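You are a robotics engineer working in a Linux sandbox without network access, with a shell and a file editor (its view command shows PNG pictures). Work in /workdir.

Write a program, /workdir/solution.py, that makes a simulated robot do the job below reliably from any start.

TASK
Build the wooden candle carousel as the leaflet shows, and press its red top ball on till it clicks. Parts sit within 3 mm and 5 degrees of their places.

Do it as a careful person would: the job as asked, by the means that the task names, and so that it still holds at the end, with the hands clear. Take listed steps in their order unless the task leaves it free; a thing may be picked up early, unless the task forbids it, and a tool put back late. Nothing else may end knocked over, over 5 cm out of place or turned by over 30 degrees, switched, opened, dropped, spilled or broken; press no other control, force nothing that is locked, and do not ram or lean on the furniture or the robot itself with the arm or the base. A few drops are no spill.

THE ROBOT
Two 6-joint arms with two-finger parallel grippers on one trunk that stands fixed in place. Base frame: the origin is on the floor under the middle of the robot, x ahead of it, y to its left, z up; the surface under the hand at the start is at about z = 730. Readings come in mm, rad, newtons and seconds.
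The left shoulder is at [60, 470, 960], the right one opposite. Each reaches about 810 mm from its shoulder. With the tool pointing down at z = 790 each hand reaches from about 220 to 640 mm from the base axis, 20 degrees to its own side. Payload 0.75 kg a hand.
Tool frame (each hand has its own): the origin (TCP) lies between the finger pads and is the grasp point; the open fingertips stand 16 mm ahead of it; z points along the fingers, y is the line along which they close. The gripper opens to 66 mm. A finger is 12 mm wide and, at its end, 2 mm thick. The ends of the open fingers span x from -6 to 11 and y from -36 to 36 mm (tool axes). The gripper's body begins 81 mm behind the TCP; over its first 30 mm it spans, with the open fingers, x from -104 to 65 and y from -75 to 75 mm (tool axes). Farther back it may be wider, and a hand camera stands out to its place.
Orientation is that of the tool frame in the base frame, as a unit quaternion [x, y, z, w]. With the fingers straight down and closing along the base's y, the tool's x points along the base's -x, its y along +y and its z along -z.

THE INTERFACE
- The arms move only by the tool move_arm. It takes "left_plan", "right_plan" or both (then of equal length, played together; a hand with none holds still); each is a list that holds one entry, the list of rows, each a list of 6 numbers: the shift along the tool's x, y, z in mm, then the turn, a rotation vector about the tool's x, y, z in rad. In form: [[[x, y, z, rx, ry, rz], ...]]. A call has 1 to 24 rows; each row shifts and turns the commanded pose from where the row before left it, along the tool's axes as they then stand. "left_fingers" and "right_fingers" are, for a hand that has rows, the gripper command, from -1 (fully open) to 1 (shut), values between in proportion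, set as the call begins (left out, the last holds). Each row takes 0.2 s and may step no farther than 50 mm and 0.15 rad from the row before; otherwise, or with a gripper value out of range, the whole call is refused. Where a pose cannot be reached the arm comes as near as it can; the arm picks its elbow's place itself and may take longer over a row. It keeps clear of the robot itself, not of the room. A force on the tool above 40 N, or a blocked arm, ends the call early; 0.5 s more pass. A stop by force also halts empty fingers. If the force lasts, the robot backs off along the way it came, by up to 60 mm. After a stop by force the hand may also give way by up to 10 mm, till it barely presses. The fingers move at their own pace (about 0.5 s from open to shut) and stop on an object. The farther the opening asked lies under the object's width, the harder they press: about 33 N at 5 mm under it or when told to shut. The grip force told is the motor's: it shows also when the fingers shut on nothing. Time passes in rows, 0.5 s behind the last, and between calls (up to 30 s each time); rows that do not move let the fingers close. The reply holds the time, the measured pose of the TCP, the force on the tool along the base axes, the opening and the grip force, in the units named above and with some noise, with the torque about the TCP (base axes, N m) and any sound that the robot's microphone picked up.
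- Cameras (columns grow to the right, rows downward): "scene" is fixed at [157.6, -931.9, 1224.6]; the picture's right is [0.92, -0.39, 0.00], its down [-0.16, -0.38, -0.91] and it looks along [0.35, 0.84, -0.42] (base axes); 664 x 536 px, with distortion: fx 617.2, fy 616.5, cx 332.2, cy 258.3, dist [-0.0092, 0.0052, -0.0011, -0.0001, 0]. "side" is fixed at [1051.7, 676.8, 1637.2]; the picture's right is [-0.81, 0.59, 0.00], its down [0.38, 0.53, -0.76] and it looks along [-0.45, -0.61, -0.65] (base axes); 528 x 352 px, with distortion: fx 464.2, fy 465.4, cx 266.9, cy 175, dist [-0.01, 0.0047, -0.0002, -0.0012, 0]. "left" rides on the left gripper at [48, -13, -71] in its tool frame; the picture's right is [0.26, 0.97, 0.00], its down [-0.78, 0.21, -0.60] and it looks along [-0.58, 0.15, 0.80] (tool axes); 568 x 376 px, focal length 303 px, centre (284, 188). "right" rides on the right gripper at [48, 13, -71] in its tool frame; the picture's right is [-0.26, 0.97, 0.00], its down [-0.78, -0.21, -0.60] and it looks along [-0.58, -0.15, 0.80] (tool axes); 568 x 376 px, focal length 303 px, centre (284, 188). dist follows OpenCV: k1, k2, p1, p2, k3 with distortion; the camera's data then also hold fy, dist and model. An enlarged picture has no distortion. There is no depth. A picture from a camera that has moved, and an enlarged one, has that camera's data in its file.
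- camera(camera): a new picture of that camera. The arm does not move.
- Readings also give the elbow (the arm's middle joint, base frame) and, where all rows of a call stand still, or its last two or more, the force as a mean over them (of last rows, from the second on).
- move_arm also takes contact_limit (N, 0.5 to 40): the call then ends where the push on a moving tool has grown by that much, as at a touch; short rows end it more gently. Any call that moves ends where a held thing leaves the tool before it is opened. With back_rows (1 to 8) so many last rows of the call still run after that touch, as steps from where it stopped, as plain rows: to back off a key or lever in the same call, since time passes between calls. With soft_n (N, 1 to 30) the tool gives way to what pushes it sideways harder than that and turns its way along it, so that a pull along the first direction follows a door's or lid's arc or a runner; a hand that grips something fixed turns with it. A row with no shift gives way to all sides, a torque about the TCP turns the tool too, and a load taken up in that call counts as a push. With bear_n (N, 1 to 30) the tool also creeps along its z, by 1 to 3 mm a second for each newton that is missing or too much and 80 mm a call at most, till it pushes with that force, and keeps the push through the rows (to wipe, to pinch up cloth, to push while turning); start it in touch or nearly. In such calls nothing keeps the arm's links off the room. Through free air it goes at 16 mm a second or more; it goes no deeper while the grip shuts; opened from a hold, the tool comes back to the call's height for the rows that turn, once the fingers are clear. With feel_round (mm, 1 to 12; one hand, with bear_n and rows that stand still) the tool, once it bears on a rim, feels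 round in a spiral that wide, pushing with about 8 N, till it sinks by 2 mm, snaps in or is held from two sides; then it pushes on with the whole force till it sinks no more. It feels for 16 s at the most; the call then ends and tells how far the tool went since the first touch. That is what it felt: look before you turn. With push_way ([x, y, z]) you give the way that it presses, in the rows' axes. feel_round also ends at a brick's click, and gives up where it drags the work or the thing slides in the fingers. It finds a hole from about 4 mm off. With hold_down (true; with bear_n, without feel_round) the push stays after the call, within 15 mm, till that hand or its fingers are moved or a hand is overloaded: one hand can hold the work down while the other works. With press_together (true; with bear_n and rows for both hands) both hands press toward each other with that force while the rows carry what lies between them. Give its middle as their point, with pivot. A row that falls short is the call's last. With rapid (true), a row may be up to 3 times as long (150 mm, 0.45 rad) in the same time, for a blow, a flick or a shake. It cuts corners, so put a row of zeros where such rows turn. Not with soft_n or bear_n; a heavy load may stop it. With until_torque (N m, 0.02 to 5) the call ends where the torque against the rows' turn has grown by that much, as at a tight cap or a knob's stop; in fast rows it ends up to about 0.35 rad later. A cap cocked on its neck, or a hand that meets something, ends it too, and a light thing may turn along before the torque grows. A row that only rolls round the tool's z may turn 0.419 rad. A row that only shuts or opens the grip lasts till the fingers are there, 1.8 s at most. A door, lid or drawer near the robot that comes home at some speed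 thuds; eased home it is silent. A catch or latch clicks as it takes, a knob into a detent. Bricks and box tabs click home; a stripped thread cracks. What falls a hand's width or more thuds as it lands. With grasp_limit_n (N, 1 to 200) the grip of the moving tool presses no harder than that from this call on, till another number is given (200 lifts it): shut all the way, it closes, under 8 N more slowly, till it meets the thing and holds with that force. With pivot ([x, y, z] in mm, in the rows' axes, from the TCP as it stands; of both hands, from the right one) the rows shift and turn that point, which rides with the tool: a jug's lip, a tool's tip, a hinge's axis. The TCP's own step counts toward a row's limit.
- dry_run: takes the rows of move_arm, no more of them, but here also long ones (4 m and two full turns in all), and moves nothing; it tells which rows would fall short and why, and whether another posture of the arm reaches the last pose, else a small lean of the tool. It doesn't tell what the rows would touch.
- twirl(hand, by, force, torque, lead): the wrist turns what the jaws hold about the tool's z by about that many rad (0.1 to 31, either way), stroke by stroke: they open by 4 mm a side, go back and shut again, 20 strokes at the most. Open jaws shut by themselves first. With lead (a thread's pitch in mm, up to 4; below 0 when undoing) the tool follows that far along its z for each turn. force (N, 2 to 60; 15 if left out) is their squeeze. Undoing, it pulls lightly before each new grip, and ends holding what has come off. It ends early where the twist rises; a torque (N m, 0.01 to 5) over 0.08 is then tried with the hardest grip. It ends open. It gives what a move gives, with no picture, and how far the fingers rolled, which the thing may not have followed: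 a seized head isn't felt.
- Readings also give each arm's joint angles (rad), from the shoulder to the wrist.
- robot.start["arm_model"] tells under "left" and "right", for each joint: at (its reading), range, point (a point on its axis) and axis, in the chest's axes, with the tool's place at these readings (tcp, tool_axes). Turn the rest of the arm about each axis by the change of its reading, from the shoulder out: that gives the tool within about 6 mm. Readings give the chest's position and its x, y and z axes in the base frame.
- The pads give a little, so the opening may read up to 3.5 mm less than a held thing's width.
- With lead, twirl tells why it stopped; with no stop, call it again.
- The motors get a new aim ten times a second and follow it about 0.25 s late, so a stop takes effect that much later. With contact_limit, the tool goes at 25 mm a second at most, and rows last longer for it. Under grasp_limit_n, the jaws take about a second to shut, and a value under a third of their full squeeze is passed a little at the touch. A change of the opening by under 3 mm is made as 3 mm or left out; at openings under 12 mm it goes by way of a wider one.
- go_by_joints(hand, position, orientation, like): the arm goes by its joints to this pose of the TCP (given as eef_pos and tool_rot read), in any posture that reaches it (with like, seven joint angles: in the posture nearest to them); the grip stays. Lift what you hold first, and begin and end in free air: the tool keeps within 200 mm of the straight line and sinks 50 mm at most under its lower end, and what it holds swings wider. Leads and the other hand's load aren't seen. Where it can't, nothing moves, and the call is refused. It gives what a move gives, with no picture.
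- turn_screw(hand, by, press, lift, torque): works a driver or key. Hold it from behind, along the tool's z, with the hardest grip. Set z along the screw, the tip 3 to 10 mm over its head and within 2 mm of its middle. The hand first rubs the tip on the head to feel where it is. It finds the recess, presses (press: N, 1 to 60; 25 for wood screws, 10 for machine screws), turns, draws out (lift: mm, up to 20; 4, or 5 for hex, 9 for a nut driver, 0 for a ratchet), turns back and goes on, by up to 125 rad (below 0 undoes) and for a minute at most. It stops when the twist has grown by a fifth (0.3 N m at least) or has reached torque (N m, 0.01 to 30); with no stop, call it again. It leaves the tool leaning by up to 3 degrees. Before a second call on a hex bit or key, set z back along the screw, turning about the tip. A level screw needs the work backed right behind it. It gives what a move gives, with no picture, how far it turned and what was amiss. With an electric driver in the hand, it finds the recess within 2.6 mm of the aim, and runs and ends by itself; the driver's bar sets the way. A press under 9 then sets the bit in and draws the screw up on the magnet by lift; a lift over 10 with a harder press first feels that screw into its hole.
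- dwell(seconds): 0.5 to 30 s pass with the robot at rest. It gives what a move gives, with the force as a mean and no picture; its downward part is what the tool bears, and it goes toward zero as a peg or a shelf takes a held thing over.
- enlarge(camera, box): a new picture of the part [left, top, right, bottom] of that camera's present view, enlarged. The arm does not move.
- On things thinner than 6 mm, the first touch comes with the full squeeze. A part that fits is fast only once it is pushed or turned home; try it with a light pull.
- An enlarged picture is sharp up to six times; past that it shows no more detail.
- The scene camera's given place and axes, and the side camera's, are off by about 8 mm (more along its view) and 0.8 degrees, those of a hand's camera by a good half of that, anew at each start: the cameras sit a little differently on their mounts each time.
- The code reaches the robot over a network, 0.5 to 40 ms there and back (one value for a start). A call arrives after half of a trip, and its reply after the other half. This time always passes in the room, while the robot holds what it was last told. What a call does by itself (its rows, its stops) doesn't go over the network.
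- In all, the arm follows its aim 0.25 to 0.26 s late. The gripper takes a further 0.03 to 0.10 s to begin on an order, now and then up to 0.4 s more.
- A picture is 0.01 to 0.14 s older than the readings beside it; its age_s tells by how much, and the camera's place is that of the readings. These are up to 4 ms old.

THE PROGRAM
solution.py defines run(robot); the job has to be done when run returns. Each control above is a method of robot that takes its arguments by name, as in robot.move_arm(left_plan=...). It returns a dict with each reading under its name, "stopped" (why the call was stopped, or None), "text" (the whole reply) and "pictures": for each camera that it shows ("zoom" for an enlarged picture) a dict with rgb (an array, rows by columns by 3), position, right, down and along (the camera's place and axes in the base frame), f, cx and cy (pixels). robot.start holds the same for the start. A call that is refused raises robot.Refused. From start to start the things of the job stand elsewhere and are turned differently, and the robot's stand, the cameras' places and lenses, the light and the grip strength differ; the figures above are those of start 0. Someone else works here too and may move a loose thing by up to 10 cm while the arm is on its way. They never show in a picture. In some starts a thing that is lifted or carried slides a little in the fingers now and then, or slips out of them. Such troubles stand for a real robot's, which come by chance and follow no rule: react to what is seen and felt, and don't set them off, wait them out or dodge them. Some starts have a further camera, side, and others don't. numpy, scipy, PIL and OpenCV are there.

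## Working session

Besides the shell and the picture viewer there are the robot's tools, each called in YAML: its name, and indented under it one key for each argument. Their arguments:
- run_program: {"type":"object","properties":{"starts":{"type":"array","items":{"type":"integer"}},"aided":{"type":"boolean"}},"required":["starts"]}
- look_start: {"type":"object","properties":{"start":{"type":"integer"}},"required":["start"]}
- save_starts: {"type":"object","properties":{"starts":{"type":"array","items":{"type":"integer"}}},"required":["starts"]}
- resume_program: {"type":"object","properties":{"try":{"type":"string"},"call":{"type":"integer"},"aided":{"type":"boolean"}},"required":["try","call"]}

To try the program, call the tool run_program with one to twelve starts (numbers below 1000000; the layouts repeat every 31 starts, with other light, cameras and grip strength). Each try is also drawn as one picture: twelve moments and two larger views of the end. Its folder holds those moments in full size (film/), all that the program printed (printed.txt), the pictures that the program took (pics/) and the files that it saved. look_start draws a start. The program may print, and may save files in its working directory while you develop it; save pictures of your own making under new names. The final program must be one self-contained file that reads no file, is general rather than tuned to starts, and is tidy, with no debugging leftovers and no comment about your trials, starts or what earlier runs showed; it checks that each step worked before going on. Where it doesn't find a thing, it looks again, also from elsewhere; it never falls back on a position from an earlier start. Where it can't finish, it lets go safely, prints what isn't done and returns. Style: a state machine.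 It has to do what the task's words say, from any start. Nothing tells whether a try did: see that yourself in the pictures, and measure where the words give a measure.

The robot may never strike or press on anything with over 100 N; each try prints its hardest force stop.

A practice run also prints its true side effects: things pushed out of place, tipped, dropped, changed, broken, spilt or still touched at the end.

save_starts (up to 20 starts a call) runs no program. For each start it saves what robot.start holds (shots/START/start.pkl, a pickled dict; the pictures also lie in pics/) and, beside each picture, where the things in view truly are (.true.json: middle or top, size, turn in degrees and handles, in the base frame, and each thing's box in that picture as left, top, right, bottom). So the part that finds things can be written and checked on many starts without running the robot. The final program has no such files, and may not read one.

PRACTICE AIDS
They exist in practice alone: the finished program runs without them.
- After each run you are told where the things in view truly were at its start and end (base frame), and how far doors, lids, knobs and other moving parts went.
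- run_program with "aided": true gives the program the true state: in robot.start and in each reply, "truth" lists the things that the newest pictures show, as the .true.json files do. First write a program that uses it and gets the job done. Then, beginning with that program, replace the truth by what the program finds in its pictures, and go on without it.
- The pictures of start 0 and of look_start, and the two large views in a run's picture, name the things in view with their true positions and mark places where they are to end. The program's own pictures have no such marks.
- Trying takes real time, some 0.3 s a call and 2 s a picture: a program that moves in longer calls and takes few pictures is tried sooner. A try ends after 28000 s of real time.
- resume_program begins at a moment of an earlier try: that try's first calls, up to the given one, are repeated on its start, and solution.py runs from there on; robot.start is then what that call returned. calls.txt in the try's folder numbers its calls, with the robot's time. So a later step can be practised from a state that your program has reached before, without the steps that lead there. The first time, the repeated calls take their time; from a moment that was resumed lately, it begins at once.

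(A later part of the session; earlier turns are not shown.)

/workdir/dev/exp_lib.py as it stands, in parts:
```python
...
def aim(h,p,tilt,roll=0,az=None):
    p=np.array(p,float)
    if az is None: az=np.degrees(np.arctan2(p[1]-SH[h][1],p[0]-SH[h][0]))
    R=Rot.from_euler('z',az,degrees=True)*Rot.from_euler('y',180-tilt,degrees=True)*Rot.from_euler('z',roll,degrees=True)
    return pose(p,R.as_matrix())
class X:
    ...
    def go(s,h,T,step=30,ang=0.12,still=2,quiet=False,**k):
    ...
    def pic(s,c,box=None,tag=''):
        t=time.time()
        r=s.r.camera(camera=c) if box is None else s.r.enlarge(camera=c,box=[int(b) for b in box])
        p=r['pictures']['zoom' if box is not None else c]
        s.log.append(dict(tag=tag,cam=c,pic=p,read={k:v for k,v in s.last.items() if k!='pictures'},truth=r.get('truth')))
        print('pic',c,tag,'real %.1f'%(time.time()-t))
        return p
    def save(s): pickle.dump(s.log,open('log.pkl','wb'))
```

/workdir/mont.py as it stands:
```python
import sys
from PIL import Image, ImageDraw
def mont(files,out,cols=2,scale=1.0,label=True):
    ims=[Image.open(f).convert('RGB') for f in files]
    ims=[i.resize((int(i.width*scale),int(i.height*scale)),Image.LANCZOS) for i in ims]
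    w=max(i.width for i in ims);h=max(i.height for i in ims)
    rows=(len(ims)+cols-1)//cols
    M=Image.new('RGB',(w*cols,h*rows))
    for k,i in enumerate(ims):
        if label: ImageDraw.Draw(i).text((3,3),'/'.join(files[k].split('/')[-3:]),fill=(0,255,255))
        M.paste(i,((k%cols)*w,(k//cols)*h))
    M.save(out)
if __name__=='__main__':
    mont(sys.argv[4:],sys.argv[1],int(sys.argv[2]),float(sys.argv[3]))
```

run_program:
  starts: [0]

```text
start 0: the program ran to its end; ended at 34 s after 39 calls; force stops 0; side effects: none; picture: runs/003_start0/film.png
truly, at the start (base frame, mm): carousel base middle [535.0, -150.0, 744.0], turned -90.0 degrees; carousel turntable middle [607.0, -468.0, 829.0], turned -90.0 degrees; little fir tree middle [560.0, 57.0, 767.0], turned -90.0 degrees; turned post middle [471.0, -314.0, 811.0], turned -90.0 degrees; small red candle middle [406.0, -314.0, 773.0], turned -90.0 degrees; little fir tree middle [560.0, 2.0, 767.0], turned -90.0 degrees; turned post middle [471.0, -394.0, 811.0], turned -90.0 degrees; small red candle middle [406.0, -394.0, 773.0], turned -90.0 degrees; little fir tree middle [663.0, 241.0, 759.0], turned -114.0 degrees; turned post middle [472.0, -474.0, 811.0], turned -90.0 degrees; small red candle middle [407.0, -474.0, 773.0], turned -90.0 degrees; three-armed top frame middle [593.0, -341.0, 751.0], turned -90.0 degrees; vane hub middle [388.0, 18.0, 747.0], turned 85.0 degrees; wooden vane middle [354.0, 141.0, 738.0], turned -96.0 degrees; wooden vane middle [446.0, 160.0, 756.0], turned -90.0 degrees; wooden vane middle [492.0, 160.0, 756.0], turned -90.0 degrees
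truly, at the end (base frame, mm): carousel base middle [535.0, -150.0, 744.0], turned -90.0 degrees; carousel turntable middle [607.0, -468.0, 829.0], turned -90.0 degrees; little fir tree middle [560.0, 57.0, 767.0], turned -90.0 degrees; turned post middle [471.0, -314.0, 811.0], turned -90.0 degrees; small red candle middle [406.0, -314.0, 773.0], turned -90.0 degrees; little fir tree middle [560.0, 2.0, 767.0], turned -90.0 degrees; turned post middle [471.0, -394.0, 811.0], turned -90.0 degrees; small red candle middle [406.0, -394.0, 773.0], turned -90.0 degrees; little fir tree middle [663.0, 241.0, 759.0], turned -114.0 degrees; turned post middle [472.0, -474.0, 811.0], turned -90.0 degrees; small red candle middle [407.0, -474.0, 773.0], turned -90.0 degrees; three-armed top frame middle [593.0, -341.0, 751.0], turned -90.0 degrees; vane hub middle [388.0, 18.0, 747.0], turned 85.0 degrees; wooden vane middle [354.0, 141.0, 738.0], turned -96.0 degrees; wooden vane middle [446.0, 160.0, 756.0], turned -90.0 degrees; wooden vane middle [492.0, 160.0, 756.0], turned -90.0 degrees
 1.1 -1. ] [-0.06 -0.06 -0.19] F [3.4, 1.4, 0.1] q [0.574, 0.361, 0.0, 1.66, -0.003, 0.771, 0.007] None [] t 25.5 real 0.5
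right cmd [ 480. -200.  903.] err [ 0.1  0.9 -2.1] [-0.09  0.05 -0.18] F [0.6, 0.7, -0.8] q [0.574, 0.361, 0.0, 1.66, -0.003, 0.773, 0.007] None [] t 26.4 real 0.5
right cmd [ 480. -200.  904.] err [-0.1  0.7 -3.1] [-0.24  0.14 -0.23] F [0.4, 0.0, -2.4] q [0.574, 0.361, 0.0, 1.66, -0.003, 0.775, 0.007] None [] t 27.3 real 0.5
right cmd [ 480. -200.  905.] err [-0.3  0.5 -4.2] [-0.24  0.14 -0.23] F [1.4, 0.8, -1.8] q [0.574, 0.361, 0.0, 1.66, -0.003, 0.777, 0.007] None [] t 28.2 real 0.8
right cmd [ 480. -200.  904.] err [-0.3  0.5 -3.1] [-0.24  0.14 -0.23] F [0.1, -0.4, -0.5] q [0.574, 0.361, 0.0, 1.66, -0.003, 0.777, 0.007] None [] t 29.1 real 0.5
right cmd [ 480. -200.  903.] err [-0.3  0.5 -2. ] [-0.24  0.14 -0.23] F [1.0, 2.2, -0.5] q [0.574, 0.361, 0.0, 1.66, -0.003, 0.777, 0.007] None [] t 30.0 real 0.5
right cmd [ 480. -200.  902.] err [-0.2  0.6 -1. ] [-0.24  0.14 -0.23] F [2.0, 0.6, 0.3] q [0.574, 0.361, 0.0, 1.66, -0.003, 0.775, 0.007] None [] t 30.9 real 0.5
right cmd [ 480. -200.  901.] err [-0.2  0.6  0. ] [-0.24  0.14 -0.23] F [2.4, 1.0, 0.7] q [0.574, 0.361, 0.0, 1.66, -0.003, 0.775, 0.007] None [] t 31.8 real 0.5
right cmd [ 480. -200.  900.] err [0.5 1.  1.3] [-0.03 -0.17 -0.19] F [3.8, 3.0, 2.5] q [0.574, 0.361, 0.0, 1.662, -0.003, 0.77, 0.007] None [] t 32.7 real 0.5
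every row is in reach dict_keys(['stopped', 'text', 'every row is in reach', 'pictures'])
right hand would fall short: row 1 (row 1: the arm is stretched; short by 245.0 mm and 0.0 rad; no clear posture reaches the last pose from here)
time_s: 34.3
left_eef_pos: [324.7, 141.5, 1049.4]
left_tool_rot: [0.001, 1.0, 0.004, -0.003]
left_wrist_force: [-0.2, -0.4, 0.0]
left_mean force: [-0.24, 0.42, -0.13]
left_moment: [-0.01, -0.04, 0.02]
left_width: 65.9
left_finger_force: 0.0
left_joint angles: [0.892, 0.223, 0.0, 1.316, 0.0, 1.616, 0.89]
left_elbow: [137.9, 372.9, 1239.2]
right_eef_pos: [480.4, -199.1, 901.0]
right_tool_rot: [-0.276, 0.945, 0.048, 0.167]
right_wrist_force: [3.3, 1.3, 1.7]
right_mean force: [3.04, 2.27, 1.77]
right_moment: [-0.15, 0.15, -0.03]
right_width: 65.9
right_finger_force: 0.0
right_joint angles: [0.574, 0.361, 0.0, 1.662, -0.003, 0.77, 0.007]
right_elbow: [196.1, -382.0, 1220.0]
chest position: [0.1, 0.3, 960.0]
chest axes: [[1.0, 0.0, 0.0], [0.0, 1.0, 0.0], [0.0, 0.0, 1.0]]
taken dict_keys(['stopped', 'text', 'taken', 'pictures'])
```

```bash
cd /workdir; d=$(ls -d runs/* | tail -1); ls $d $d/pics; cat $d/printed.txt | cut -c1-260
```

```text
runs/003_start0:
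calls.txt
film
film.png
log.pkl
pics
printed.txt
solution.py

runs/003_start0/pics:
000_left.json
000_left.png
000_right.json
000_right.png
000_scene.json
000_scene.png
000_side.json
000_side.png
004_right.json
004_right.png
045_scene.json
045_scene.png
/workdir/runs/003_start0 2
right cmd [ 398.6 -214.  1020.4] err [ 0.   0.  -0.1] [0. 0. 0.] F [0.8, 0.5, 0.4] q [0.648, 0.236, 0.0, 1.395, 0.0, 1.525, 0.644] None [] t 1.1 real 0.6
time_s: 1.1
left_eef_pos: [324.7, 141.7, 1049.3]
left_tool_rot: [0.001, 1.0, 0.004, -0.003]
left_wrist_force: [-2.1, 1.9, -1.3]
left_mean force: [-1.13, 1.48, -1.15]
left_moment: [-0.09, -0.06, -0.02]
left_width: 65.9
left_finger_force: 0.1
left_joint angles: [0.892, 0.222, 0.0, 1.318, 0.0, 1.614, 0.89]
left_elbow: [137.9, 373.1, 1239.8]
right_eef_pos: [398.6, -214.0, 1020.3]
right_tool_rot: [-0.001, 1.0, -0.004, -0.005]
right_wrist_force: [0.8, 0.5, 0.4]
right_mean force: [0.93, 0.95, 0.18]
right_moment: [0.02, -0.04, -0.02]
right_width: 65.9
right_finger_force: 0.0
right_joint angles: [0.648, 0.236, 0.0, 1.395, 0.0, 1.525, 0.644]
right_elbow: [161.9, -392.9, 1238.0]
right joints allow a turn about the tool's z of: [2.269, -3.665]
chest position: [0.1, 0.3, 960.0]
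chest axes: [[1.0, 0.0, 0.0], [0.0, 1.0, 0.0], [0.0, 0.0, 1.0]]
dict_keys(['stopped', 'text', 'time_s', 'left_eef_pos', 'left_tool_rot', 'left_wrist_force', 'left_mean force', 'left_moment', 'left_width', 'left_finger_force', 'left_joint angles', 'left_elbow', 'right_eef_pos', 'right_tool_rot', 'right_wrist_force', 'right_
right cmd [ 398.6 -214.  1020.4] err [ 0.  -0.1 -0.1] [0. 0. 0.] F [1.2, 2.1, 0.6] q [0.648, 0.236, 0.0, 1.395, 0.0, 1.525, 0.644] None [] t 2.3 real 0.6
right cmd [ 480. -200.  900.] err [-0.2  0.9  7.7] [ 0.48 -0.63 -0.24] F [1.5, 0.8, 4.2] q [0.572, 0.346, 0.0, 1.665, -0.002, 0.77, 0.009] None [] t 4.4 real 1.2
pic right  real 0.6
[ 414.9 -224.8  957.3]
right cmd [ 480. -200.  900.] err [-0.3  0.8  7.4] [ 0.44 -0.5  -0.27] F [-0.2, -1.2, 3.8] q [0.572, 0.346, 0.0, 1.665, -0.002, 0.77, 0.009] None [] t 5.5 real 0.6
right cmd [ 481. -200.  900.] err [-1.3  0.6  5.3] [ 0.3  -0.43 -0.28] F [-4.2, -2.0, 2.3] q [0.572, 0.349, 0.0, 1.665, -0.002, 0.77, 0.009] None [] t 6.4 real 0.8
right cmd [ 482. -200.  900.] err [-2.   0.5  3.6] [ 0.22 -0.21 -0.16] F [-10.6, -6.4, -0.4] q [0.572, 0.354, 0.0, 1.663, -0.002, 0.77, 0.005] None [] t 7.3 real 0.5
right cmd [ 483. -200.  900.] err [-2.2  0.5  3.2] [ 0.11 -0.25 -0.18] F [-9.4, -5.5, 0.5] q [0.571, 0.356, 0.0, 1.662, -0.002, 0.77, 0.003] None [] t 8.2 real 0.5
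right cmd [ 484. -200.  900.] err [-1.8  0.8  3.7] [ 0.25 -0.32 -0.17] F [-9.9, -6.2, -0.1] q [0.571, 0.36, 0.0, 1.656, -0.002, 0.771, 0.002] None [] t 9.1 real 0.5
right cmd [ 485. -200.  900.] err [-2.2  0.7  3.6] [ 0.25 -0.32 -0.17] F [-9.8, -6.4, -1.4] q [0.569, 0.36, 0.0, 1.653, -0.002, 0.773, 0.0] None [] t 10.0 real 0.5
right cmd [ 484. -200.  900.] err [-1.1  0.7  3.7] [ 0.25 -0.32 -0.17] F [-0.7, -0.8, 3.0] q [0.569, 0.361, 0.0, 1.653, -0.002, 0.773, 0.0] None [] t 10.9 real 0.5
right cmd [ 483. -200.  900.] err [-0.1  0.7  3.6] [ 0.25 -0.32 -0.17] F [-2.0, -1.1, 1.6] q [0.569, 0.361, 0.0, 1.653, -0.002, 0.773, 0.0] None [] t 11.8 real 0.9
right cmd [ 482. -200.  900.] err [0.9 0.7 3.4] [ 0.25 -0.32 -0.17] F [1.4, 0.5, 2.5] q [0.569, 0.361, 0.0, 1.653, -0.002, 0.773, 0.0] None [] t 12.8 real 0.5
right cmd [ 481. -200.  900.] err [1.3 0.4 3.1] [ 0.11 -0.25 -0.18] F [3.8, 2.1, 2.2] q [0.569, 0.361, 0.0, 1.655, -0.002, 0.773, 0.002] None [] t 13.7 real 0.5
right cmd [ 480. -200.  900.] err [1.5 0.3 1.7] [ 0.08 -0.14 -0.17] F [5.3, 2.7, 2.7] q [0.571, 0.361, 0.0, 1.658, -0.002, 0.771, 0.002] None [] t 14.6 real 0.5
right cmd [ 480. -199.  900.] err [ 1.  -0.2  1.8] [ 0.08 -0.14 -0.17] F [1.9, 0.6, 0.9] q [0.572, 0.361, 0.0, 1.66, -0.002, 0.771, 0.005] None [] t 15.5 real 0.5
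right cmd [ 480. -198.  900.] err [ 0.9 -1.1  1.7] [ 0.08 -0.14 -0.17] F [-0.8, -1.0, 0.6] q [0.572, 0.361, 0.0, 1.66, -0.002, 0.771, 0.005] None [] t 16.4 real 0.5
right cmd [ 480. -197.  900.] err [-0.1 -0.7  1.5] [ 0.08 -0.14 -0.17] F [-0.6, -1.0, 1.5] q [0.576, 0.361, 0.0, 1.66, -0.003, 0.771, 0.009] None [] t 17.3 real 0.8
right cmd [ 480. -196.  900.] err [-0.3 -1.3  1.5] [ 0.08 -0.14 -0.17] F [-2.5, -2.3, 0.8] q [0.578, 0.361, 0.0, 1.66, -0.003, 0.771, 0.01] None [] t 18.2 real 0.5
right cmd [ 480. -195.  900.] err [-0.7 -1.4  1.7] [ 0.08 -0.14 -0.17] F [-7.2, -5.5, -1.6] q [0.579, 0.361, 0.0, 1.658, -0.005, 0.771, 0.014] None [] t 19.1 real 0.5
right cmd [ 480. -196.  900.] err [-0.6 -0.3  1.7] [ 0.08 -0.14 -0.17] F [-3.1, -1.5, 1.2] q [0.579, 0.361, 0.0, 1.658, -0.005, 0.771, 0.014] None [] t 20.0 real 0.5
right cmd [ 480. -197.  900.] err [-0.6  0.6  1.7] [ 0.08 -0.14 -0.17] F [1.4, 0.4, 1.7] q [0.579, 0.361, 0.0, 1.658, -0.005, 0.771, 0.014] None [] t 20.9 real 0.5
right cmd [ 480. -198.  900.] err [-0.2  0.7  1.8] [ 0.05 -0.03 -0.17] F [0.3, 0.2, 0.1] q [0.578, 0.361, 0.0, 1.658, -0.005, 0.771, 0.01] None [] t 21.8 real 0.5
right cmd [ 480. -199.  900.] err [-0.2  1.5  1.6] [ 0.05 -0.03 -0.17] F [3.8, 3.0, 2.1] q [0.578, 0.361, 0.0, 1.66, -0.005, 0.771, 0.01] None [] t 22.8 real 0.8
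right cmd [ 480. -200.  900.] err [0.1 1.6 1.3] [-0.03 -0.17 -0.19] F [4.7, 2.5, 1.6] q [0.574, 0.361, 0.0, 1.66, -0.005, 0.771, 0.009] None [] t 23.7 real 0.5
right cmd [ 480. -200.  901.] err [0.1 1.3 0.1] [-0.03 -0.17 -0.19] F [4.2, 3.2, 1.4] q [0.574, 0.361, 0.0, 1.66, -0.005, 0.771, 0.007] None [] t 24.6 real 0.5
right cmd [ 480. -200.  902.] err [ 0.1  1.1 -1. ] [-0.06 -0.06 -0.19] F [3.4, 1.4, 0.1] q [0.574, 0.361, 0.0, 1.66, -0.003, 0.771, 0.007] None [] t 25.5 real 0.5
right cmd [ 480. -200.  903.] err [ 0.1  0.9 -2.1] [-0.09  0.05 -0.18] F [0.6, 0.7, -0.8] q [0.574, 0.361, 0.0, 1.66, -0.003, 0.773, 0.007] None [] t 26.4 real 0.5
right cmd [ 480. -200.  904.] err [-0.1  0.7 -3.1] [-0.24  0.14 -0.23] F [0.4, 0.0, -2.4] q [0.574, 0.361, 0.0, 1.66, -0.003, 0.775, 0.007] None [] t 27.3 real 0.5
right cmd [ 480. -200.  905.] err [-0.3  0.5 -4.2] [-0.24  0.14 -0.23] F [1.4, 0.8, -1.8] q [0.574, 0.361, 0.0, 1.66, -0.003, 0.777, 0.007] None [] t 28.2 real 0.8
right cmd [ 480. -200.  904.] err [-0.3  0.5 -3.1] [-0.24  0.14 -0.23] F [0.1, -0.4, -0.5] q [0.574, 0.361, 0.0, 1.66, -0.003, 0.777, 0.007] None [] t 29.1 real 0.5
right cmd [ 480. -200.  903.] err [-0.3  0.5 -2. ] [-0.24  0.14 -0.23] F [1.0, 2.2, -0.5] q [0.574, 0.361, 0.0, 1.66, -0.003, 0.777, 0.007] None [] t 30.0 real 0.5
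right cmd [ 480. -200.  902.] err [-0.2  0.6 -1. ] [-0.24  0.14 -0.23] F [2.0, 0.6, 0.3] q [0.574, 0.361, 0.0, 1.66, -0.003, 0.775, 0.007] None [] t 30.9 real 0.5
right cmd [ 480. -200.  901.] err [-0.2  0.6  0. ] [-0.24  0.14 -0.23] F [2.4, 1.0, 0.7] q [0.574, 0.361, 0.0, 1.66, -0.003, 0.775, 0.007] None [] t 31.8 real 0.5
right cmd [ 480. -200.  900.] err [0.5 1.  1.3] [-0.03 -0.17 -0.19] F [3.8, 3.0, 2.5] q [0.574, 0.361, 0.0, 1.662, -0.003, 0.77, 0.007] None [] t 32.7 real 0.5
every row is in reach dict_keys(['stopped', 'text', 'every row is in reach', 'pictures'])
right hand would fall short: row 1 (row 1: the arm is stretched; short by 245.0 mm and 0.0 rad; no clear posture reaches the last pose from here)
time_s: 34.3
left_eef_pos: [324.7, 141.5, 1049.4]
left_tool_rot: [0.001, 1.0, 0.004, -0.003]
left_wrist_force: [-0.2, -0.4, 0.0]
left_mean force: [-0.24, 0.42, -0.13]
left_moment: [-0.01, -0.04, 0.02]
left_width: 65.9
left_finger_force: 0.0
left_joint angles: [0.892, 0.223, 0.0, 1.316, 0.0, 1.616, 0.89]
left_elbow: [137.9, 372.9, 1239.2]
right_eef_pos: [480.4, -199.1, 901.0]
right_tool_rot: [-0.276, 0.945, 0.048, 0.167]
right_wrist_force: [3.3, 1.3, 1.7]
right_mean force: [3.04, 2.27, 1.77]
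right_moment: [-0.15, 0.15, -0.03]
right_width: 65.9
right_finger_force: 0.0
right_joint angles: [0.574, 0.361, 0.0, 1.662, -0.003, 0.77, 0.007]
right_elbow: [196.1, -382.0, 1220.0]
chest position: [0.1, 0.3, 960.0]
chest axes: [[1.0, 0.0, 0.0], [0.0, 1.0, 0.0], [0.0, 0.0, 1.0]]
taken dict_keys(['stopped', 'text', 'taken', 'pictures'])
```

```bash
cd /workdir; cat >> dev/exp_lib.py <<'E'
def proj(p,P):
    d=np.array(P,float)-p['position'];z=d@p['along']
    return np.array([p['cx']+p['f']*(d@p['right'])/z,p['cy']+p['f']*(d@p['down'])/z]),z
def zoom_at(x,c,p,P,rad,tag=''):
    (u,v),z=proj(p,P);H,W=p['rgb'].shape[:2]
    hh=max(rad*p['f']/z,H/12);hw=hh*W/H
    u=np.clip(u,hw,W-hw);v=np.clip(v,hh,H-hh)
    return x.pic(c,[u-hw,v-hh,u+hw,v+hh],tag)
E
cat > dev/t2.py <<'E'
def run(robot):
    x=X(robot);p=robot.start['pictures']['scene']
    tr=robot.start['truth']
    for t in tr:
        if t['name'] in('wooden vane','little fir tree','vane hub','carousel turntable') and (t['tilt']>3):
            zoom_at(x,'scene',p,t['centre'],40,t['name'])
    B=np.array(tr[0]['centre'])
    for d in [(-130,230,0),(-100,390,0),(-60,310,10),(60,310,10),(0,0,0),(-30,180,10)]:
        zoom_at(x,'scene',p,B+d,40)
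    x.save()
E
cat dev/exp_lib.py dev/t2.py > solution.py
```

```text
(no output)
```

run_program:
  starts: [19,2,14]
  aided: true

```text
start 19: the program ran to its end; ended at 0 s after 8 calls; force stops 0; side effects: none; picture: runs/004_start19/film.png
truly, at the start (base frame, mm): carousel base middle [535.0, -100.0, 744.0], turned -90.0 degrees; carousel turntable middle [605.0, -427.0, 829.0], turned -90.0 degrees; little fir tree middle [379.0, 210.0, 767.0], turned -72.0 degrees; turned post middle [470.0, -272.0, 811.0], turned -90.0 degrees; small red candle middle [405.0, -272.0, 773.0], turned -90.0 degrees; little fir tree middle [560.0, 52.0, 767.0], turned -90.0 degrees; turned post middle [470.0, -352.0, 811.0], turned -90.0 degrees; small red candle middle [405.0, -352.0, 773.0], turned -90.0 degrees; little fir tree middle [620.0, 80.0, 767.0], turned -90.0 degrees; turned post middle [470.0, -432.0, 811.0], turned -90.0 degrees; small red candle middle [405.0, -432.0, 773.0], turned -90.0 degrees; three-armed top frame middle [592.0, -300.0, 751.0], turned -90.0 degrees; vane hub middle [385.0, 71.0, 747.0], turned -155.0 degrees; wooden vane middle [385.0, 305.0, 738.0], turned -169.0 degrees; wooden vane middle [541.0, 306.0, 738.0], turned -14.0 degrees; wooden vane middle [492.0, 210.0, 756.0], turned -90.0 degrees
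truly, at the end (base frame, mm): carousel base middle [535.0, -100.0, 744.0], turned -90.0 degrees; carousel turntable middle [605.0, -427.0, 829.0], turned -90.0 degrees; little fir tree middle [379.0, 210.0, 767.0], turned -72.0 degrees; turned post middle [470.0, -272.0, 811.0], turned -90.0 degrees; small red candle middle [405.0, -272.0, 773.0], turned -90.0 degrees; little fir tree middle [560.0, 52.0, 767.0], turned -90.0 degrees; turned post middle [470.0, -352.0, 811.0], turned -90.0 degrees; small red candle middle [405.0, -352.0, 773.0], turned -90.0 degrees; little fir tree middle [620.0, 80.0, 767.0], turned -90.0 degrees; turned post middle [470.0, -432.0, 811.0], turned -90.0 degrees; small red candle middle [405.0, -432.0, 773.0], turned -90.0 degrees; three-armed top frame middle [592.0, -300.0, 751.0], turned -90.0 degrees; vane hub middle [385.0, 71.0, 747.0], turned -155.0 degrees; wooden vane middle [385.0, 305.0, 738.0], turned -169.0 degrees; wooden vane middle [541.0, 306.0, 738.0], turned -14.0 degrees; wooden vane middle [492.0, 210.0, 756.0], turned -90.0 degrees
pic scene wooden vane real 0.8
pic scene wooden vane real 0.7
pic scene  real 0.6
pic scene  real 0.6
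pic scene  real 0.9
pic scene  real 0.6
pic scene  real 0.6
pic scene  real 0.6

start 2: the program ran to its end; ended at 0 s after 6 calls; force stops 0; side effects: none; picture: runs/004_start2/film.png
truly, at the start (base frame, mm): carousel base middle [485.0, -150.0, 744.0], turned -90.0 degrees; carousel turntable middle [555.0, -477.0, 829.0], turned -90.0 degrees; little fir tree middle [343.0, 81.0, 767.0], turned 136.0 degrees; turned post middle [420.0, -322.0, 811.0], turned -90.0 degrees; small red candle middle [355.0, -322.0, 773.0], turned -90.0 degrees; little fir tree middle [510.0, 2.0, 767.0], turned -90.0 degrees; turned post middle [420.0, -402.0, 811.0], turned -90.0 degrees; small red candle middle [355.0, -402.0, 773.0], turned -90.0 degrees; little fir tree middle [570.0, 30.0, 767.0], turned -90.0 degrees; turned post middle [420.0, -482.0, 811.0], turned -90.0 degrees; small red candle middle [355.0, -482.0, 773.0], turned -90.0 degrees; three-armed top frame middle [542.0, -350.0, 751.0], turned -90.0 degrees; vane hub middle [326.0, 15.0, 747.0], turned -31.0 degrees; wooden vane middle [350.0, 161.0, 756.0], turned -90.0 degrees; wooden vane middle [396.0, 161.0, 756.0], turned -90.0 degrees; wooden vane middle [442.0, 161.0, 756.0], turned -90.0 degrees
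truly, at the end (base frame, mm): carousel base middle [485.0, -150.0, 744.0], turned -90.0 degrees; carousel turntable middle [555.0, -477.0, 829.0], turned -90.0 degrees; little fir tree middle [343.0, 81.0, 767.0], turned 136.0 degrees; turned post middle [420.0, -322.0, 811.0], turned -90.0 degrees; small red candle middle [355.0, -322.0, 773.0], turned -90.0 degrees; little fir tree middle [510.0, 2.0, 767.0], turned -90.0 degrees; turned post middle [420.0, -402.0, 811.0], turned -90.0 degrees; small red candle middle [355.0, -402.0, 773.0], turned -90.0 degrees; little fir tree middle [570.0, 30.0, 767.0], turned -90.0 degrees; turned post middle [420.0, -482.0, 811.0], turned -90.0 degrees; small red candle middle [355.0, -482.0, 773.0], turned -90.0 degrees; three-armed top frame middle [542.0, -350.0, 751.0], turned -90.0 degrees; vane hub middle [326.0, 15.0, 747.0], turned -31.0 degrees; wooden vane middle [350.0, 161.0, 756.0], turned -90.0 degrees; wooden vane middle [396.0, 161.0, 756.0], turned -90.0 degrees; wooden vane middle [442.0, 161.0, 756.0], turned -90.0 degrees
pic scene  real 0.7
pic scene  real 0.5
pic scene  real 0.8
pic scene  real 0.5
pic scene  real 0.6
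pic scene  real 0.6

start 14: the program ran to its end; ended at 0 s after 7 calls; force stops 0; side effects: none; picture: runs/004_start14/film.png
truly, at the start (base frame, mm): carousel base middle [485.0, 0.0, 744.0], turned -90.0 degrees; carousel turntable middle [667.0, -257.0, 820.0], turned -174.0 degrees; little fir tree middle [424.0, 393.0, 759.0], turned 158.0 degrees; turned post middle [420.0, -172.0, 811.0], turned -90.0 degrees; small red candle middle [355.0, -172.0, 773.0], turned -90.0 degrees; little fir tree middle [471.0, 393.0, 759.0], turned -82.0 degrees; turned post middle [420.0, -252.0, 811.0], turned -90.0 degrees; small red candle middle [355.0, -252.0, 773.0], turned -90.0 degrees; little fir tree middle [615.0, 111.0, 759.0], turned 88.0 degrees; turned post middle [420.0, -332.0, 811.0], turned -90.0 degrees; small red candle middle [355.0, -332.0, 773.0], turned -90.0 degrees; three-armed top frame middle [542.0, -200.0, 751.0], turned -90.0 degrees; vane hub middle [370.0, 180.0, 747.0], turned -90.0 degrees; wooden vane middle [350.0, 310.0, 756.0], turned -90.0 degrees; wooden vane middle [396.0, 310.0, 756.0], turned -90.0 degrees; wooden vane middle [300.0, 138.0, 737.0], turned -88.0 degrees
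truly, at the end (base frame, mm): carousel base middle [485.0, 0.0, 744.0], turned -90.0 degrees; carousel turntable middle [667.0, -257.0, 820.0], turned -174.0 degrees; little fir tree middle [424.0, 393.0, 759.0], turned 158.0 degrees; turned post middle [420.0, -172.0, 811.0], turned -90.0 degrees; small red candle middle [355.0, -172.0, 773.0], turned -90.0 degrees; little fir tree middle [471.0, 393.0, 759.0], turned -82.0 degrees; turned post middle [420.0, -252.0, 811.0], turned -90.0 degrees; small red candle middle [355.0, -252.0, 773.0], turned -90.0 degrees; little fir tree middle [615.0, 111.0, 759.0], turned 88.0 degrees; turned post middle [420.0, -332.0, 811.0], turned -90.0 degrees; small red candle middle [355.0, -332.0, 773.0], turned -90.0 degrees; three-armed top frame middle [542.0, -200.0, 751.0], turned -90.0 degrees; vane hub middle [370.0, 180.0, 747.0], turned -90.0 degrees; wooden vane middle [350.0, 310.0, 756.0], turned -90.0 degrees; wooden vane middle [396.0, 310.0, 756.0], turned -90.0 degrees; wooden vane middle [300.0, 138.0, 737.0], turned -88.0 degrees
pic scene wooden vane real 0.8
pic scene  real 0.6
pic scene  real 0.6
pic scene  real 0.9
pic scene  real 0.6
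pic scene  real 0.6
pic scene  real 0.6
```

```bash
cd /workdir; ls runs; ls runs/*start19/pics | grep zoom.png;  python3 mont.py tmp/a.png 3 1 runs/*start19/pics/00[12]_zoom.png runs/*start2/pics/00[1-3]_zoom.png runs/*start14/pics/001_zoom.png
```

```text
002_start0
003_start0
004_start14
004_start19
004_start2
001_zoom.png
002_zoom.png
003_zoom.png
004_zoom.png
005_zoom.png
006_zoom.png
007_zoom.png
008_zoom.png
```

View /workdir/tmp/a.png

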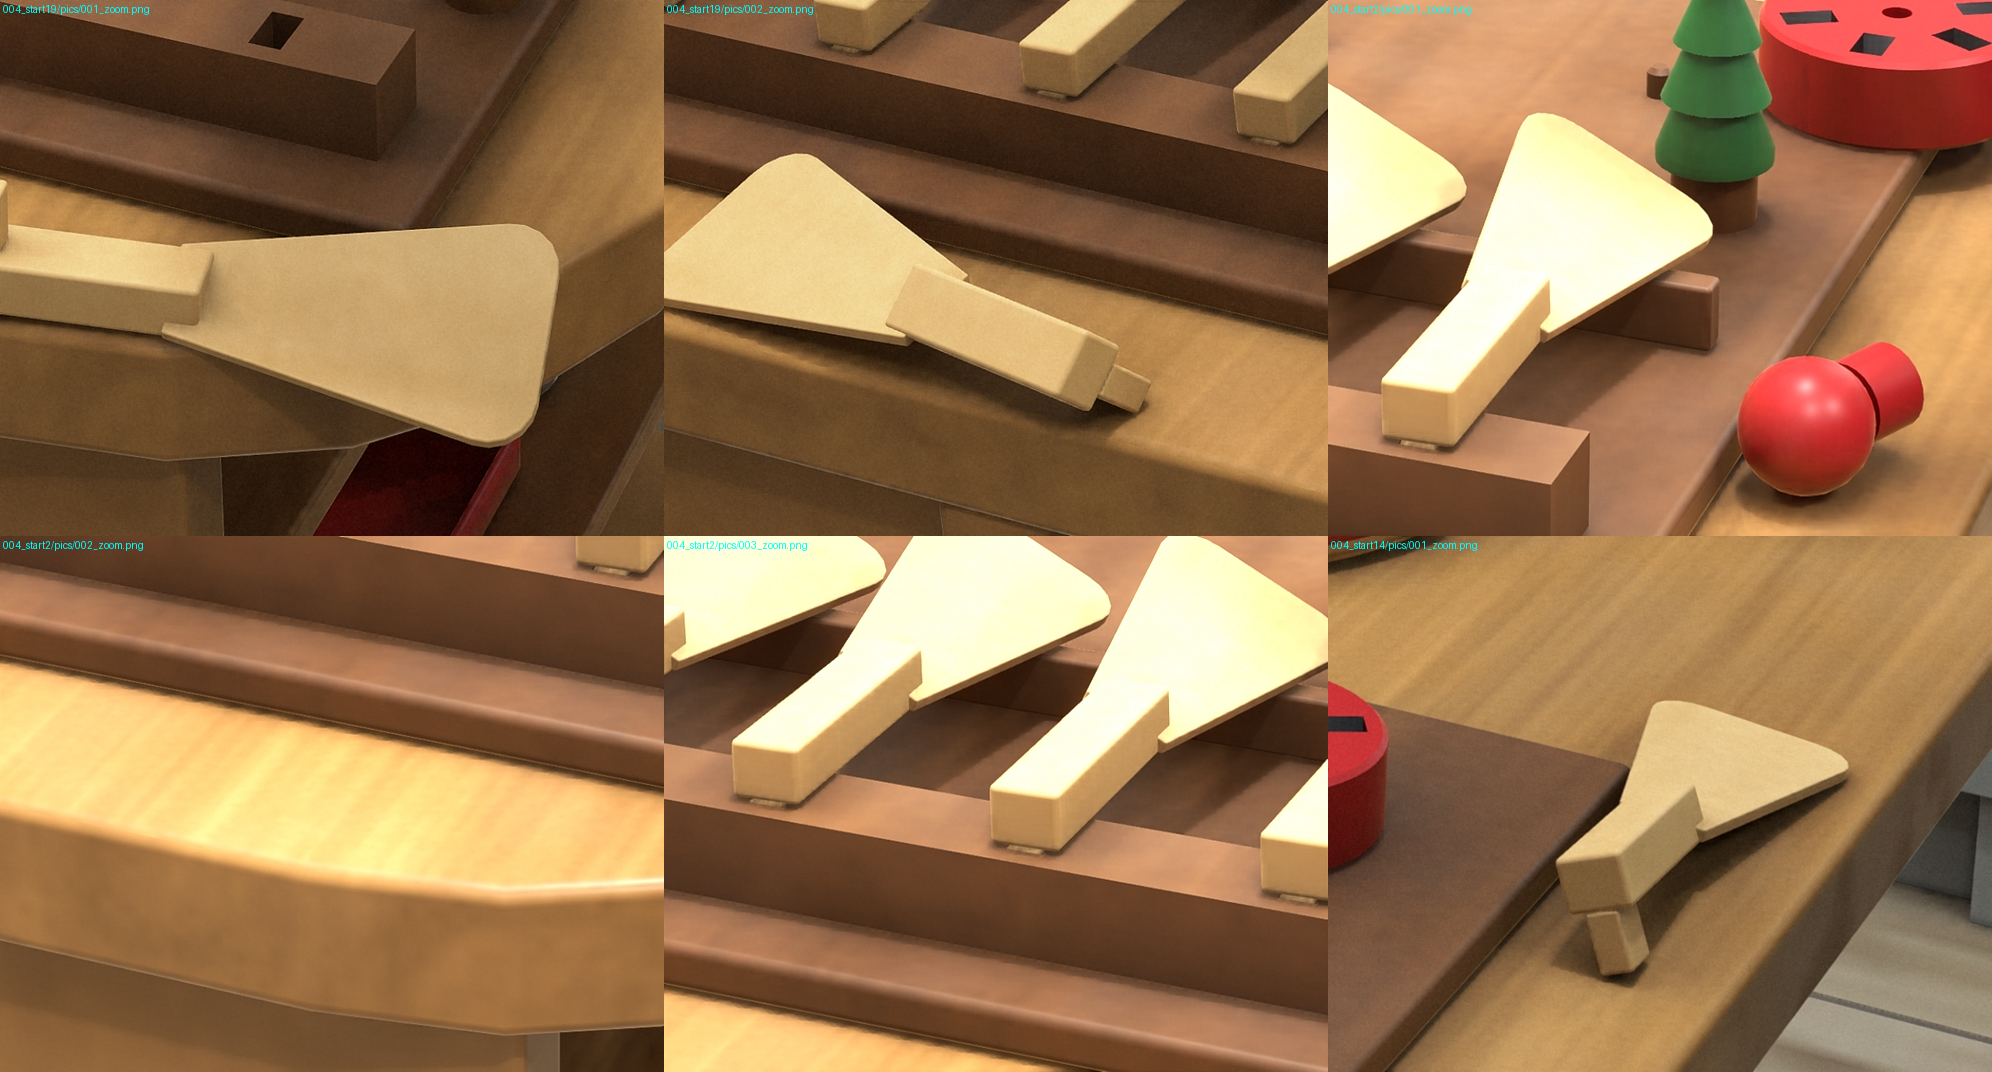

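```bash
cd /workdir; cat > dev/t3.py <<'E'
def run(robot):
    x=X(robot);ps=robot.start['pictures']['scene'];pd=robot.start['pictures']['side']
    def view(h,P,tilt,roll,dist,rad,az=None,tag=''):
        T=aim(h,P,tilt,roll,az)
        # target on the ray from the camera through tool point (5,0,40)
        c=np.array([48,13 if h=='right' else -13,-71.]);d=np.array([0,0,45.])-c;d/=np.linalg.norm(d)
        T[:3,3]=np.array(P)-T[:3,:3]@(c+d*dist)
        up=x.cmd[h].copy();up[2,3]=max(up[2,3],960);x.go(h,up,quiet=True,still=0)
        up=T.copy();up[2,3]=max(up[2,3],960);x.go(h,up,quiet=True,still=0)
        x.go(h,T)
        p=x.pic(h,tag=tag)
        zoom_at(x,h,p,P,rad,tag)
    for P,r in [((535,-150,750),100),((607,-468,760),45),((607,-468,890),45),((471,-394,770),40),((471,-394,850),40),((406,-474,775),40),((593,-341,751),55),((560,2,767),35),((388,18,747),35),((490,28,750),35)]:
        zoom_at(x,'scene',ps,P,r,'scene')
    view('right',(535,-150,750),0,0,260,100,tag='base')
    view('right',(535,-150,750),30,0,260,100,tag='base')
    view('right',(535,-150,750),45,170,220,100,tag='base')
    view('right',(593,-341,751),25,170,220,70,tag='frame')
    view('right',(607,-468,751),35,170,330,50,tag='turntable')
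    view('right',(440,-394,790),0,0,300,100,tag='posts')
    x.go('right',aim('right',[400,-300,1000],0),quiet=True)
    T=aim('right',[400,-330,960],0,0,az=67)
    x.go('right',T);zoom_at(x,'scene',ps,T[:3,3]+[0,0,50],120,'grip');zoom_at(x,'scene',ps,T[:3,3]+[0,0,10],50,'grip');x.pic('right',tag='open')
    x.go('right',T,right_fingers=0.6,still=5);print(x.last['right_width']);zoom_at(x,'scene',ps,T[:3,3]+[0,0,10],50,'grip');x.pic('right',tag='half')
    x.go('right',T,right_fingers=1,still=5);print(x.last['right_width']);x.pic('right',tag='shut')
    T=aim('right',[400,-330,960],0,0,az=-23)
    x.go('right',T);zoom_at(x,'scene',ps,T[:3,3]+[0,0,50],120,'grip');zoom_at(x,'scene',ps,T[:3,3]+[0,0,10],50,'grip')
    view('left',(388,18,750),30,170,170,35,tag='hub')
    view('left',(446,160,760),20,170,190,60,tag='vane')
    view('left',(446,160,760),20,0,190,60,tag='vane')
    view('left',(354,141,740),10,0,190,60,tag='vane')
    x.save()
E
cat dev/exp_lib.py dev/t3.py > solution.py
```

```text
(no output)
```

run_program:
  starts: [0]
  aided: true

```text
start 0: the program ran to its end; ended at 61 s after 76 calls; force stops 0; side effects: none; picture: runs/005_start0/film.png
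truly, at the start (base frame, mm): carousel base middle [535.0, -150.0, 744.0], turned -90.0 degrees; carousel turntable middle [607.0, -468.0, 829.0], turned -90.0 degrees; little fir tree middle [560.0, 57.0, 767.0], turned -90.0 degrees; turned post middle [471.0, -314.0, 811.0], turned -90.0 degrees; small red candle middle [406.0, -314.0, 773.0], turned -90.0 degrees; little fir tree middle [560.0, 2.0, 767.0], turned -90.0 degrees; turned post middle [471.0, -394.0, 811.0], turned -90.0 degrees; small red candle middle [406.0, -394.0, 773.0], turned -90.0 degrees; little fir tree middle [663.0, 241.0, 759.0], turned -114.0 degrees; turned post middle [472.0, -474.0, 811.0], turned -90.0 degrees; small red candle middle [407.0, -474.0, 773.0], turned -90.0 degrees; three-armed top frame middle [593.0, -341.0, 751.0], turned -90.0 degrees; vane hub middle [388.0, 18.0, 747.0], turned 85.0 degrees; wooden vane middle [354.0, 141.0, 738.0], turned -96.0 degrees; wooden vane middle [446.0, 160.0, 756.0], turned -90.0 degrees; wooden vane middle [492.0, 160.0, 756.0], turned -90.0 degrees
truly, at the end (base frame, mm): carousel base middle [535.0, -150.0, 744.0], turned -90.0 degrees; carousel turntable middle [607.0, -468.0, 829.0], turned -90.0 degrees; little fir tree middle [560.0, 57.0, 767.0], turned -90.0 degrees; turned post middle [471.0, -314.0, 811.0], turned -90.0 degrees; small red candle middle [406.0, -314.0, 773.0], turned -90.0 degrees; little fir tree middle [560.0, 2.0, 767.0], turned -90.0 degrees; turned post middle [471.0, -394.0, 811.0], turned -90.0 degrees; small red candle middle [406.0, -394.0, 773.0], turned -90.0 degrees; little fir tree middle [663.0, 241.0, 759.0], turned -114.0 degrees; turned post middle [472.0, -474.0, 811.0], turned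 -90.0 degrees; small red candle middle [407.0, -474.0, 773.0], turned -90.0 degrees; three-armed top frame middle [593.0, -341.0, 751.0], turned -90.0 degrees; vane hub middle [388.0, 18.0, 747.0], turned 85.0 degrees; wooden vane middle [354.0, 141.0, 738.0], turned -96.0 degrees; wooden vane middle [446.0, 160.0, 756.0], turned -90.0 degrees; wooden vane middle [492.0, 160.0, 756.0], turned -90.0 degrees
e [] t 16.7 real 1.0
pic right base real 0.6
pic right base real 0.5
right cmd [ 572.3 -349.4  885.5] err [0.69 1.82 7.54] [ 0.58 -0.57  0.17] F [1.5, 0.3, 5.3] q [0.23, 0.412, 0.0, 1.639, 0.017, 0.641, 2.946] None [] t 21.5 real 1.2
pic right frame real 0.5
pic right frame real 0.4
right cmd [ 539.3 -475.5  987.2] err [ 1.31  1.06 -9.86] [0.46 1.21 0.37] F [12.2, 0.0, 0.6] q [-0.019, 0.103, 0.0, 1.84, 0.04, 0.609, 2.916] None [] t 25.4 real 0.6
pic right turntable real 0.7
pic right turntable real 0.4
right cmd [ 371.7 -389.4  994.7] err [161.82 -86.59 -16.83] [-49.75  -2.66 165.74] F [2.1, 0.9, -3.9] q [-0.012, 0.082, 0.0, 1.861, 0.002, 0.614, 3.056] None [] t 28.9 real 0.7
pic right posts real 0.4
pic right posts real 0.4
right cmd [ 400. -330.  960.] err [ 121.3 -201.6  -19.4] [-51.51  -3.7  164.06] F [-8.3, -0.3, -0.2] q [-0.176, 0.106, 0.0, 1.979, 0.227, 0.464, 1.768] None [] t 32.7 real 1.5
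pic scene grip real 0.9
pic scene grip real 0.6
pic right open real 0.4
right cmd [ 400. -330.  960.] err [ 121.7 -201.8  -19.4] [-51.62  -3.32 164.3 ] F [-7.1, 0.4, 1.3] q [-0.173, 0.108, 0.0, 1.976, 0.216, 0.464, 1.773] None [] t 34.9 real 1.2
12.7
pic scene grip real 0.8
pic right half real 0.5
right cmd [ 400. -330.  960.] err [ 122.  -201.6  -19.3] [-51.64  -3.09 164.46] F [-7.8, 1.1, 0.5] q [-0.171, 0.11, 0.0, 1.974, 0.206, 0.464, 1.784] None [] t 36.8 real 1.0
0.0
pic right shut real 0.8
right cmd [ 400. -330.  960.] err [ 124.1 -202.3  -17.6] [  53.53   -1.62 -166.14] F [-0.9, 0.2, 2.7] q [-0.183, 0.11, 0.0, 1.974, 0.269, 0.457, 3.054] None [] t 39.9 real 1.8
pic scene grip real 0.9
pic scene grip real 0.8
left cmd [376.8  45.9 831.6] err [ 1.25  8.14 11.96] [ 0.91 -1.14 -8.28] F [1.0, -2.2, 5.4] q [0.888, 0.468, 0.0, 1.765, 0.197, 0.4, 2.946] None [] t 47.3 real 1.4
pic left hub real 0.6
pic left hub real 0.5
left cmd [441.7 177.1 865.2] err [19.88 -2.64 17.54] [ 0.81 -1.12 -8.45] F [3.0, -0.6, 4.2] q [0.614, 0.384, 0.0, 1.695, 0.077, 0.712, 3.053] None [] t 52.1 real 1.0
pic left vane real 0.8
pic left vane real 0.5
left cmd [396.5 191.3 849.1] err [117.32 -58.15  36.32] [  44.36  -40.29 -167.82] F [-10.5, 8.8, 1.4] q [0.618, 0.595, 0.0, 1.321, 0.079, 0.892, 3.065] None [] t 56.5 real 1.0
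pic left vane real 0.5
pic left vane real 0.4
left cmd [321.2 167.9 837.8] err [262.61  -9.36  63.16] [  44.28  -40.79 -167.56] F [-12.6, 6.9, -0.1] q [0.506, 0.637, 0.0, 1.243, 0.138, 0.757, 2.772] None [] t 60.9 real 1.2
pic left vane real 0.5
pic left vane real 0.5
```

```bash
cd /workdir; d=$(ls -d runs/* | tail -1); ls $d/pics | grep png | tr '\n' ' '; grep -v '^pic' $d/printed.txt | cut -c1-200
```

```text
000_left.png 000_right.png 000_scene.png 000_side.png 001_zoom.png 002_zoom.png 003_zoom.png 004_zoom.png 005_zoom.png 006_zoom.png 007_zoom.png 008_zoom.png 009_zoom.png 010_zoom.png 014_right.png 015_zoom.png 020_right.png 021_zoom.png 027_right.png 028_zoom.png 033_right.png 034_zoom.png 039_right.png 040_zoom.png 045_right.png 046_zoom.png 050_zoom.png 051_zoom.png 052_right.png 054_zoom.png 055_right.png 058_right.png 060_zoom.png 061_zoom.png 066_left.png 067_zoom.png 072_left.png 073_zoom.png 078_left.png 079_zoom.png 084_left.png 085_zoom.png right cmd [ 485.1 -167.   918. ] err [1.2  0.9  7.23] [ 0.42 -0.59 -0.14] F [1.8, 1.6, 5.0] q [0.62, 0.627, 0.0, 1.087, 0.0, 1.415, 0.03] None [] t 3.8 real 0.8
right cmd [ 421.1 -210.1  870. ] err [2.8  1.01 7.58] [ 0.29 -0.57 -0.24] F [1.0, -0.3, 5.0] q [0.632, 0.195, 0.0, 2.075, -0.068, 0.339, 0.103] None [] t 7.8 real 1.2
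right cmd [ 481.5 -190.   868.8] err [2.3  1.15 7.2 ] [ 0.13 -0.68 -0.13] F [2.1, 0.8, 4.7] q [0.585, 0.321, 0.0, 2.025, 0.087, -0.003, 2.873] None [] t 16.7 real 1.0
right cmd [ 572.3 -349.4  885.5] err [0.69 1.82 7.54] [ 0.58 -0.57  0.17] F [1.5, 0.3, 5.3] q [0.23, 0.412, 0.0, 1.639, 0.017, 0.641, 2.946] None [] t 21.5 real 1.2
right cmd [ 539.3 -475.5  987.2] err [ 1.31  1.06 -9.86] [0.46 1.21 0.37] F [12.2, 0.0, 0.6] q [-0.019, 0.103, 0.0, 1.84, 0.04, 0.609, 2.916] None [] t 25.4 real 0.6
right cmd [ 371.7 -389.4  994.7] err [161.82 -86.59 -16.83] [-49.75  -2.66 165.74] F [2.1, 0.9, -3.9] q [-0.012, 0.082, 0.0, 1.861, 0.002, 0.614, 3.056] None [] t 28.9 real 0.7
right cmd [ 400. -330.  960.] err [ 121.3 -201.6  -19.4] [-51.51  -3.7  164.06] F [-8.3, -0.3, -0.2] q [-0.176, 0.106, 0.0, 1.979, 0.227, 0.464, 1.768] None [] t 32.7 real 1.5
right cmd [ 400. -330.  960.] err [ 121.7 -201.8  -19.4] [-51.62  -3.32 164.3 ] F [-7.1, 0.4, 1.3] q [-0.173, 0.108, 0.0, 1.976, 0.216, 0.464, 1.773] None [] t 34.9 real 1.2
12.7
right cmd [ 400. -330.  960.] err [ 122.  -201.6  -19.3] [-51.64  -3.09 164.46] F [-7.8, 1.1, 0.5] q [-0.171, 0.11, 0.0, 1.974, 0.206, 0.464, 1.784] None [] t 36.8 real 1.0
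0.0
right cmd [ 400. -330.  960.] err [ 124.1 -202.3  -17.6] [  53.53   -1.62 -166.14] F [-0.9, 0.2, 2.7] q [-0.183, 0.11, 0.0, 1.974, 0.269, 0.457, 3.054] None [] t 39.9 real 1.8
left cmd [376.8  45.9 831.6] err [ 1.25  8.14 11.96] [ 0.91 -1.14 -8.28] F [1.0, -2.2, 5.4] q [0.888, 0.468, 0.0, 1.765, 0.197, 0.4, 2.946] None [] t 47.3 real 1.4
left cmd [441.7 177.1 865.2] err [19.88 -2.64 17.54] [ 0.81 -1.12 -8.45] F [3.0, -0.6, 4.2] q [0.614, 0.384, 0.0, 1.695, 0.077, 0.712, 3.053] None [] t 52.1 real 1.0
left cmd [396.5 191.3 849.1] err [117.32 -58.15  36.32] [  44.36  -40.29 -167.82] F [-10.5, 8.8, 1.4] q [0.618, 0.595, 0.0, 1.321, 0.079, 0.892, 3.065] None [] t 56.5 real 1.0
left cmd [321.2 167.9 837.8] err [262.61  -9.36  63.16] [  44.28  -40.79 -167.56] F [-12.6, 6.9, -0.1] q [0.506, 0.637, 0.0, 1.243, 0.138, 0.757, 2.772] None [] t 60.9 real 1.2
```

```bash
cd /workdir; d=runs/005_start0/pics; python3 mont.py tmp/a.png 3 1 $d/00{2,3,4,5,6,7,8,9}_zoom.png $d/010_zoom.png; python3 mont.py tmp/b.png 3 1 $d/{014_right,020_right,027_right,028_zoom,034_zoom,040_zoom,066_left,067_zoom,073_zoom,052_right,055_right,058_right}.png
```

```text
(no output)
```

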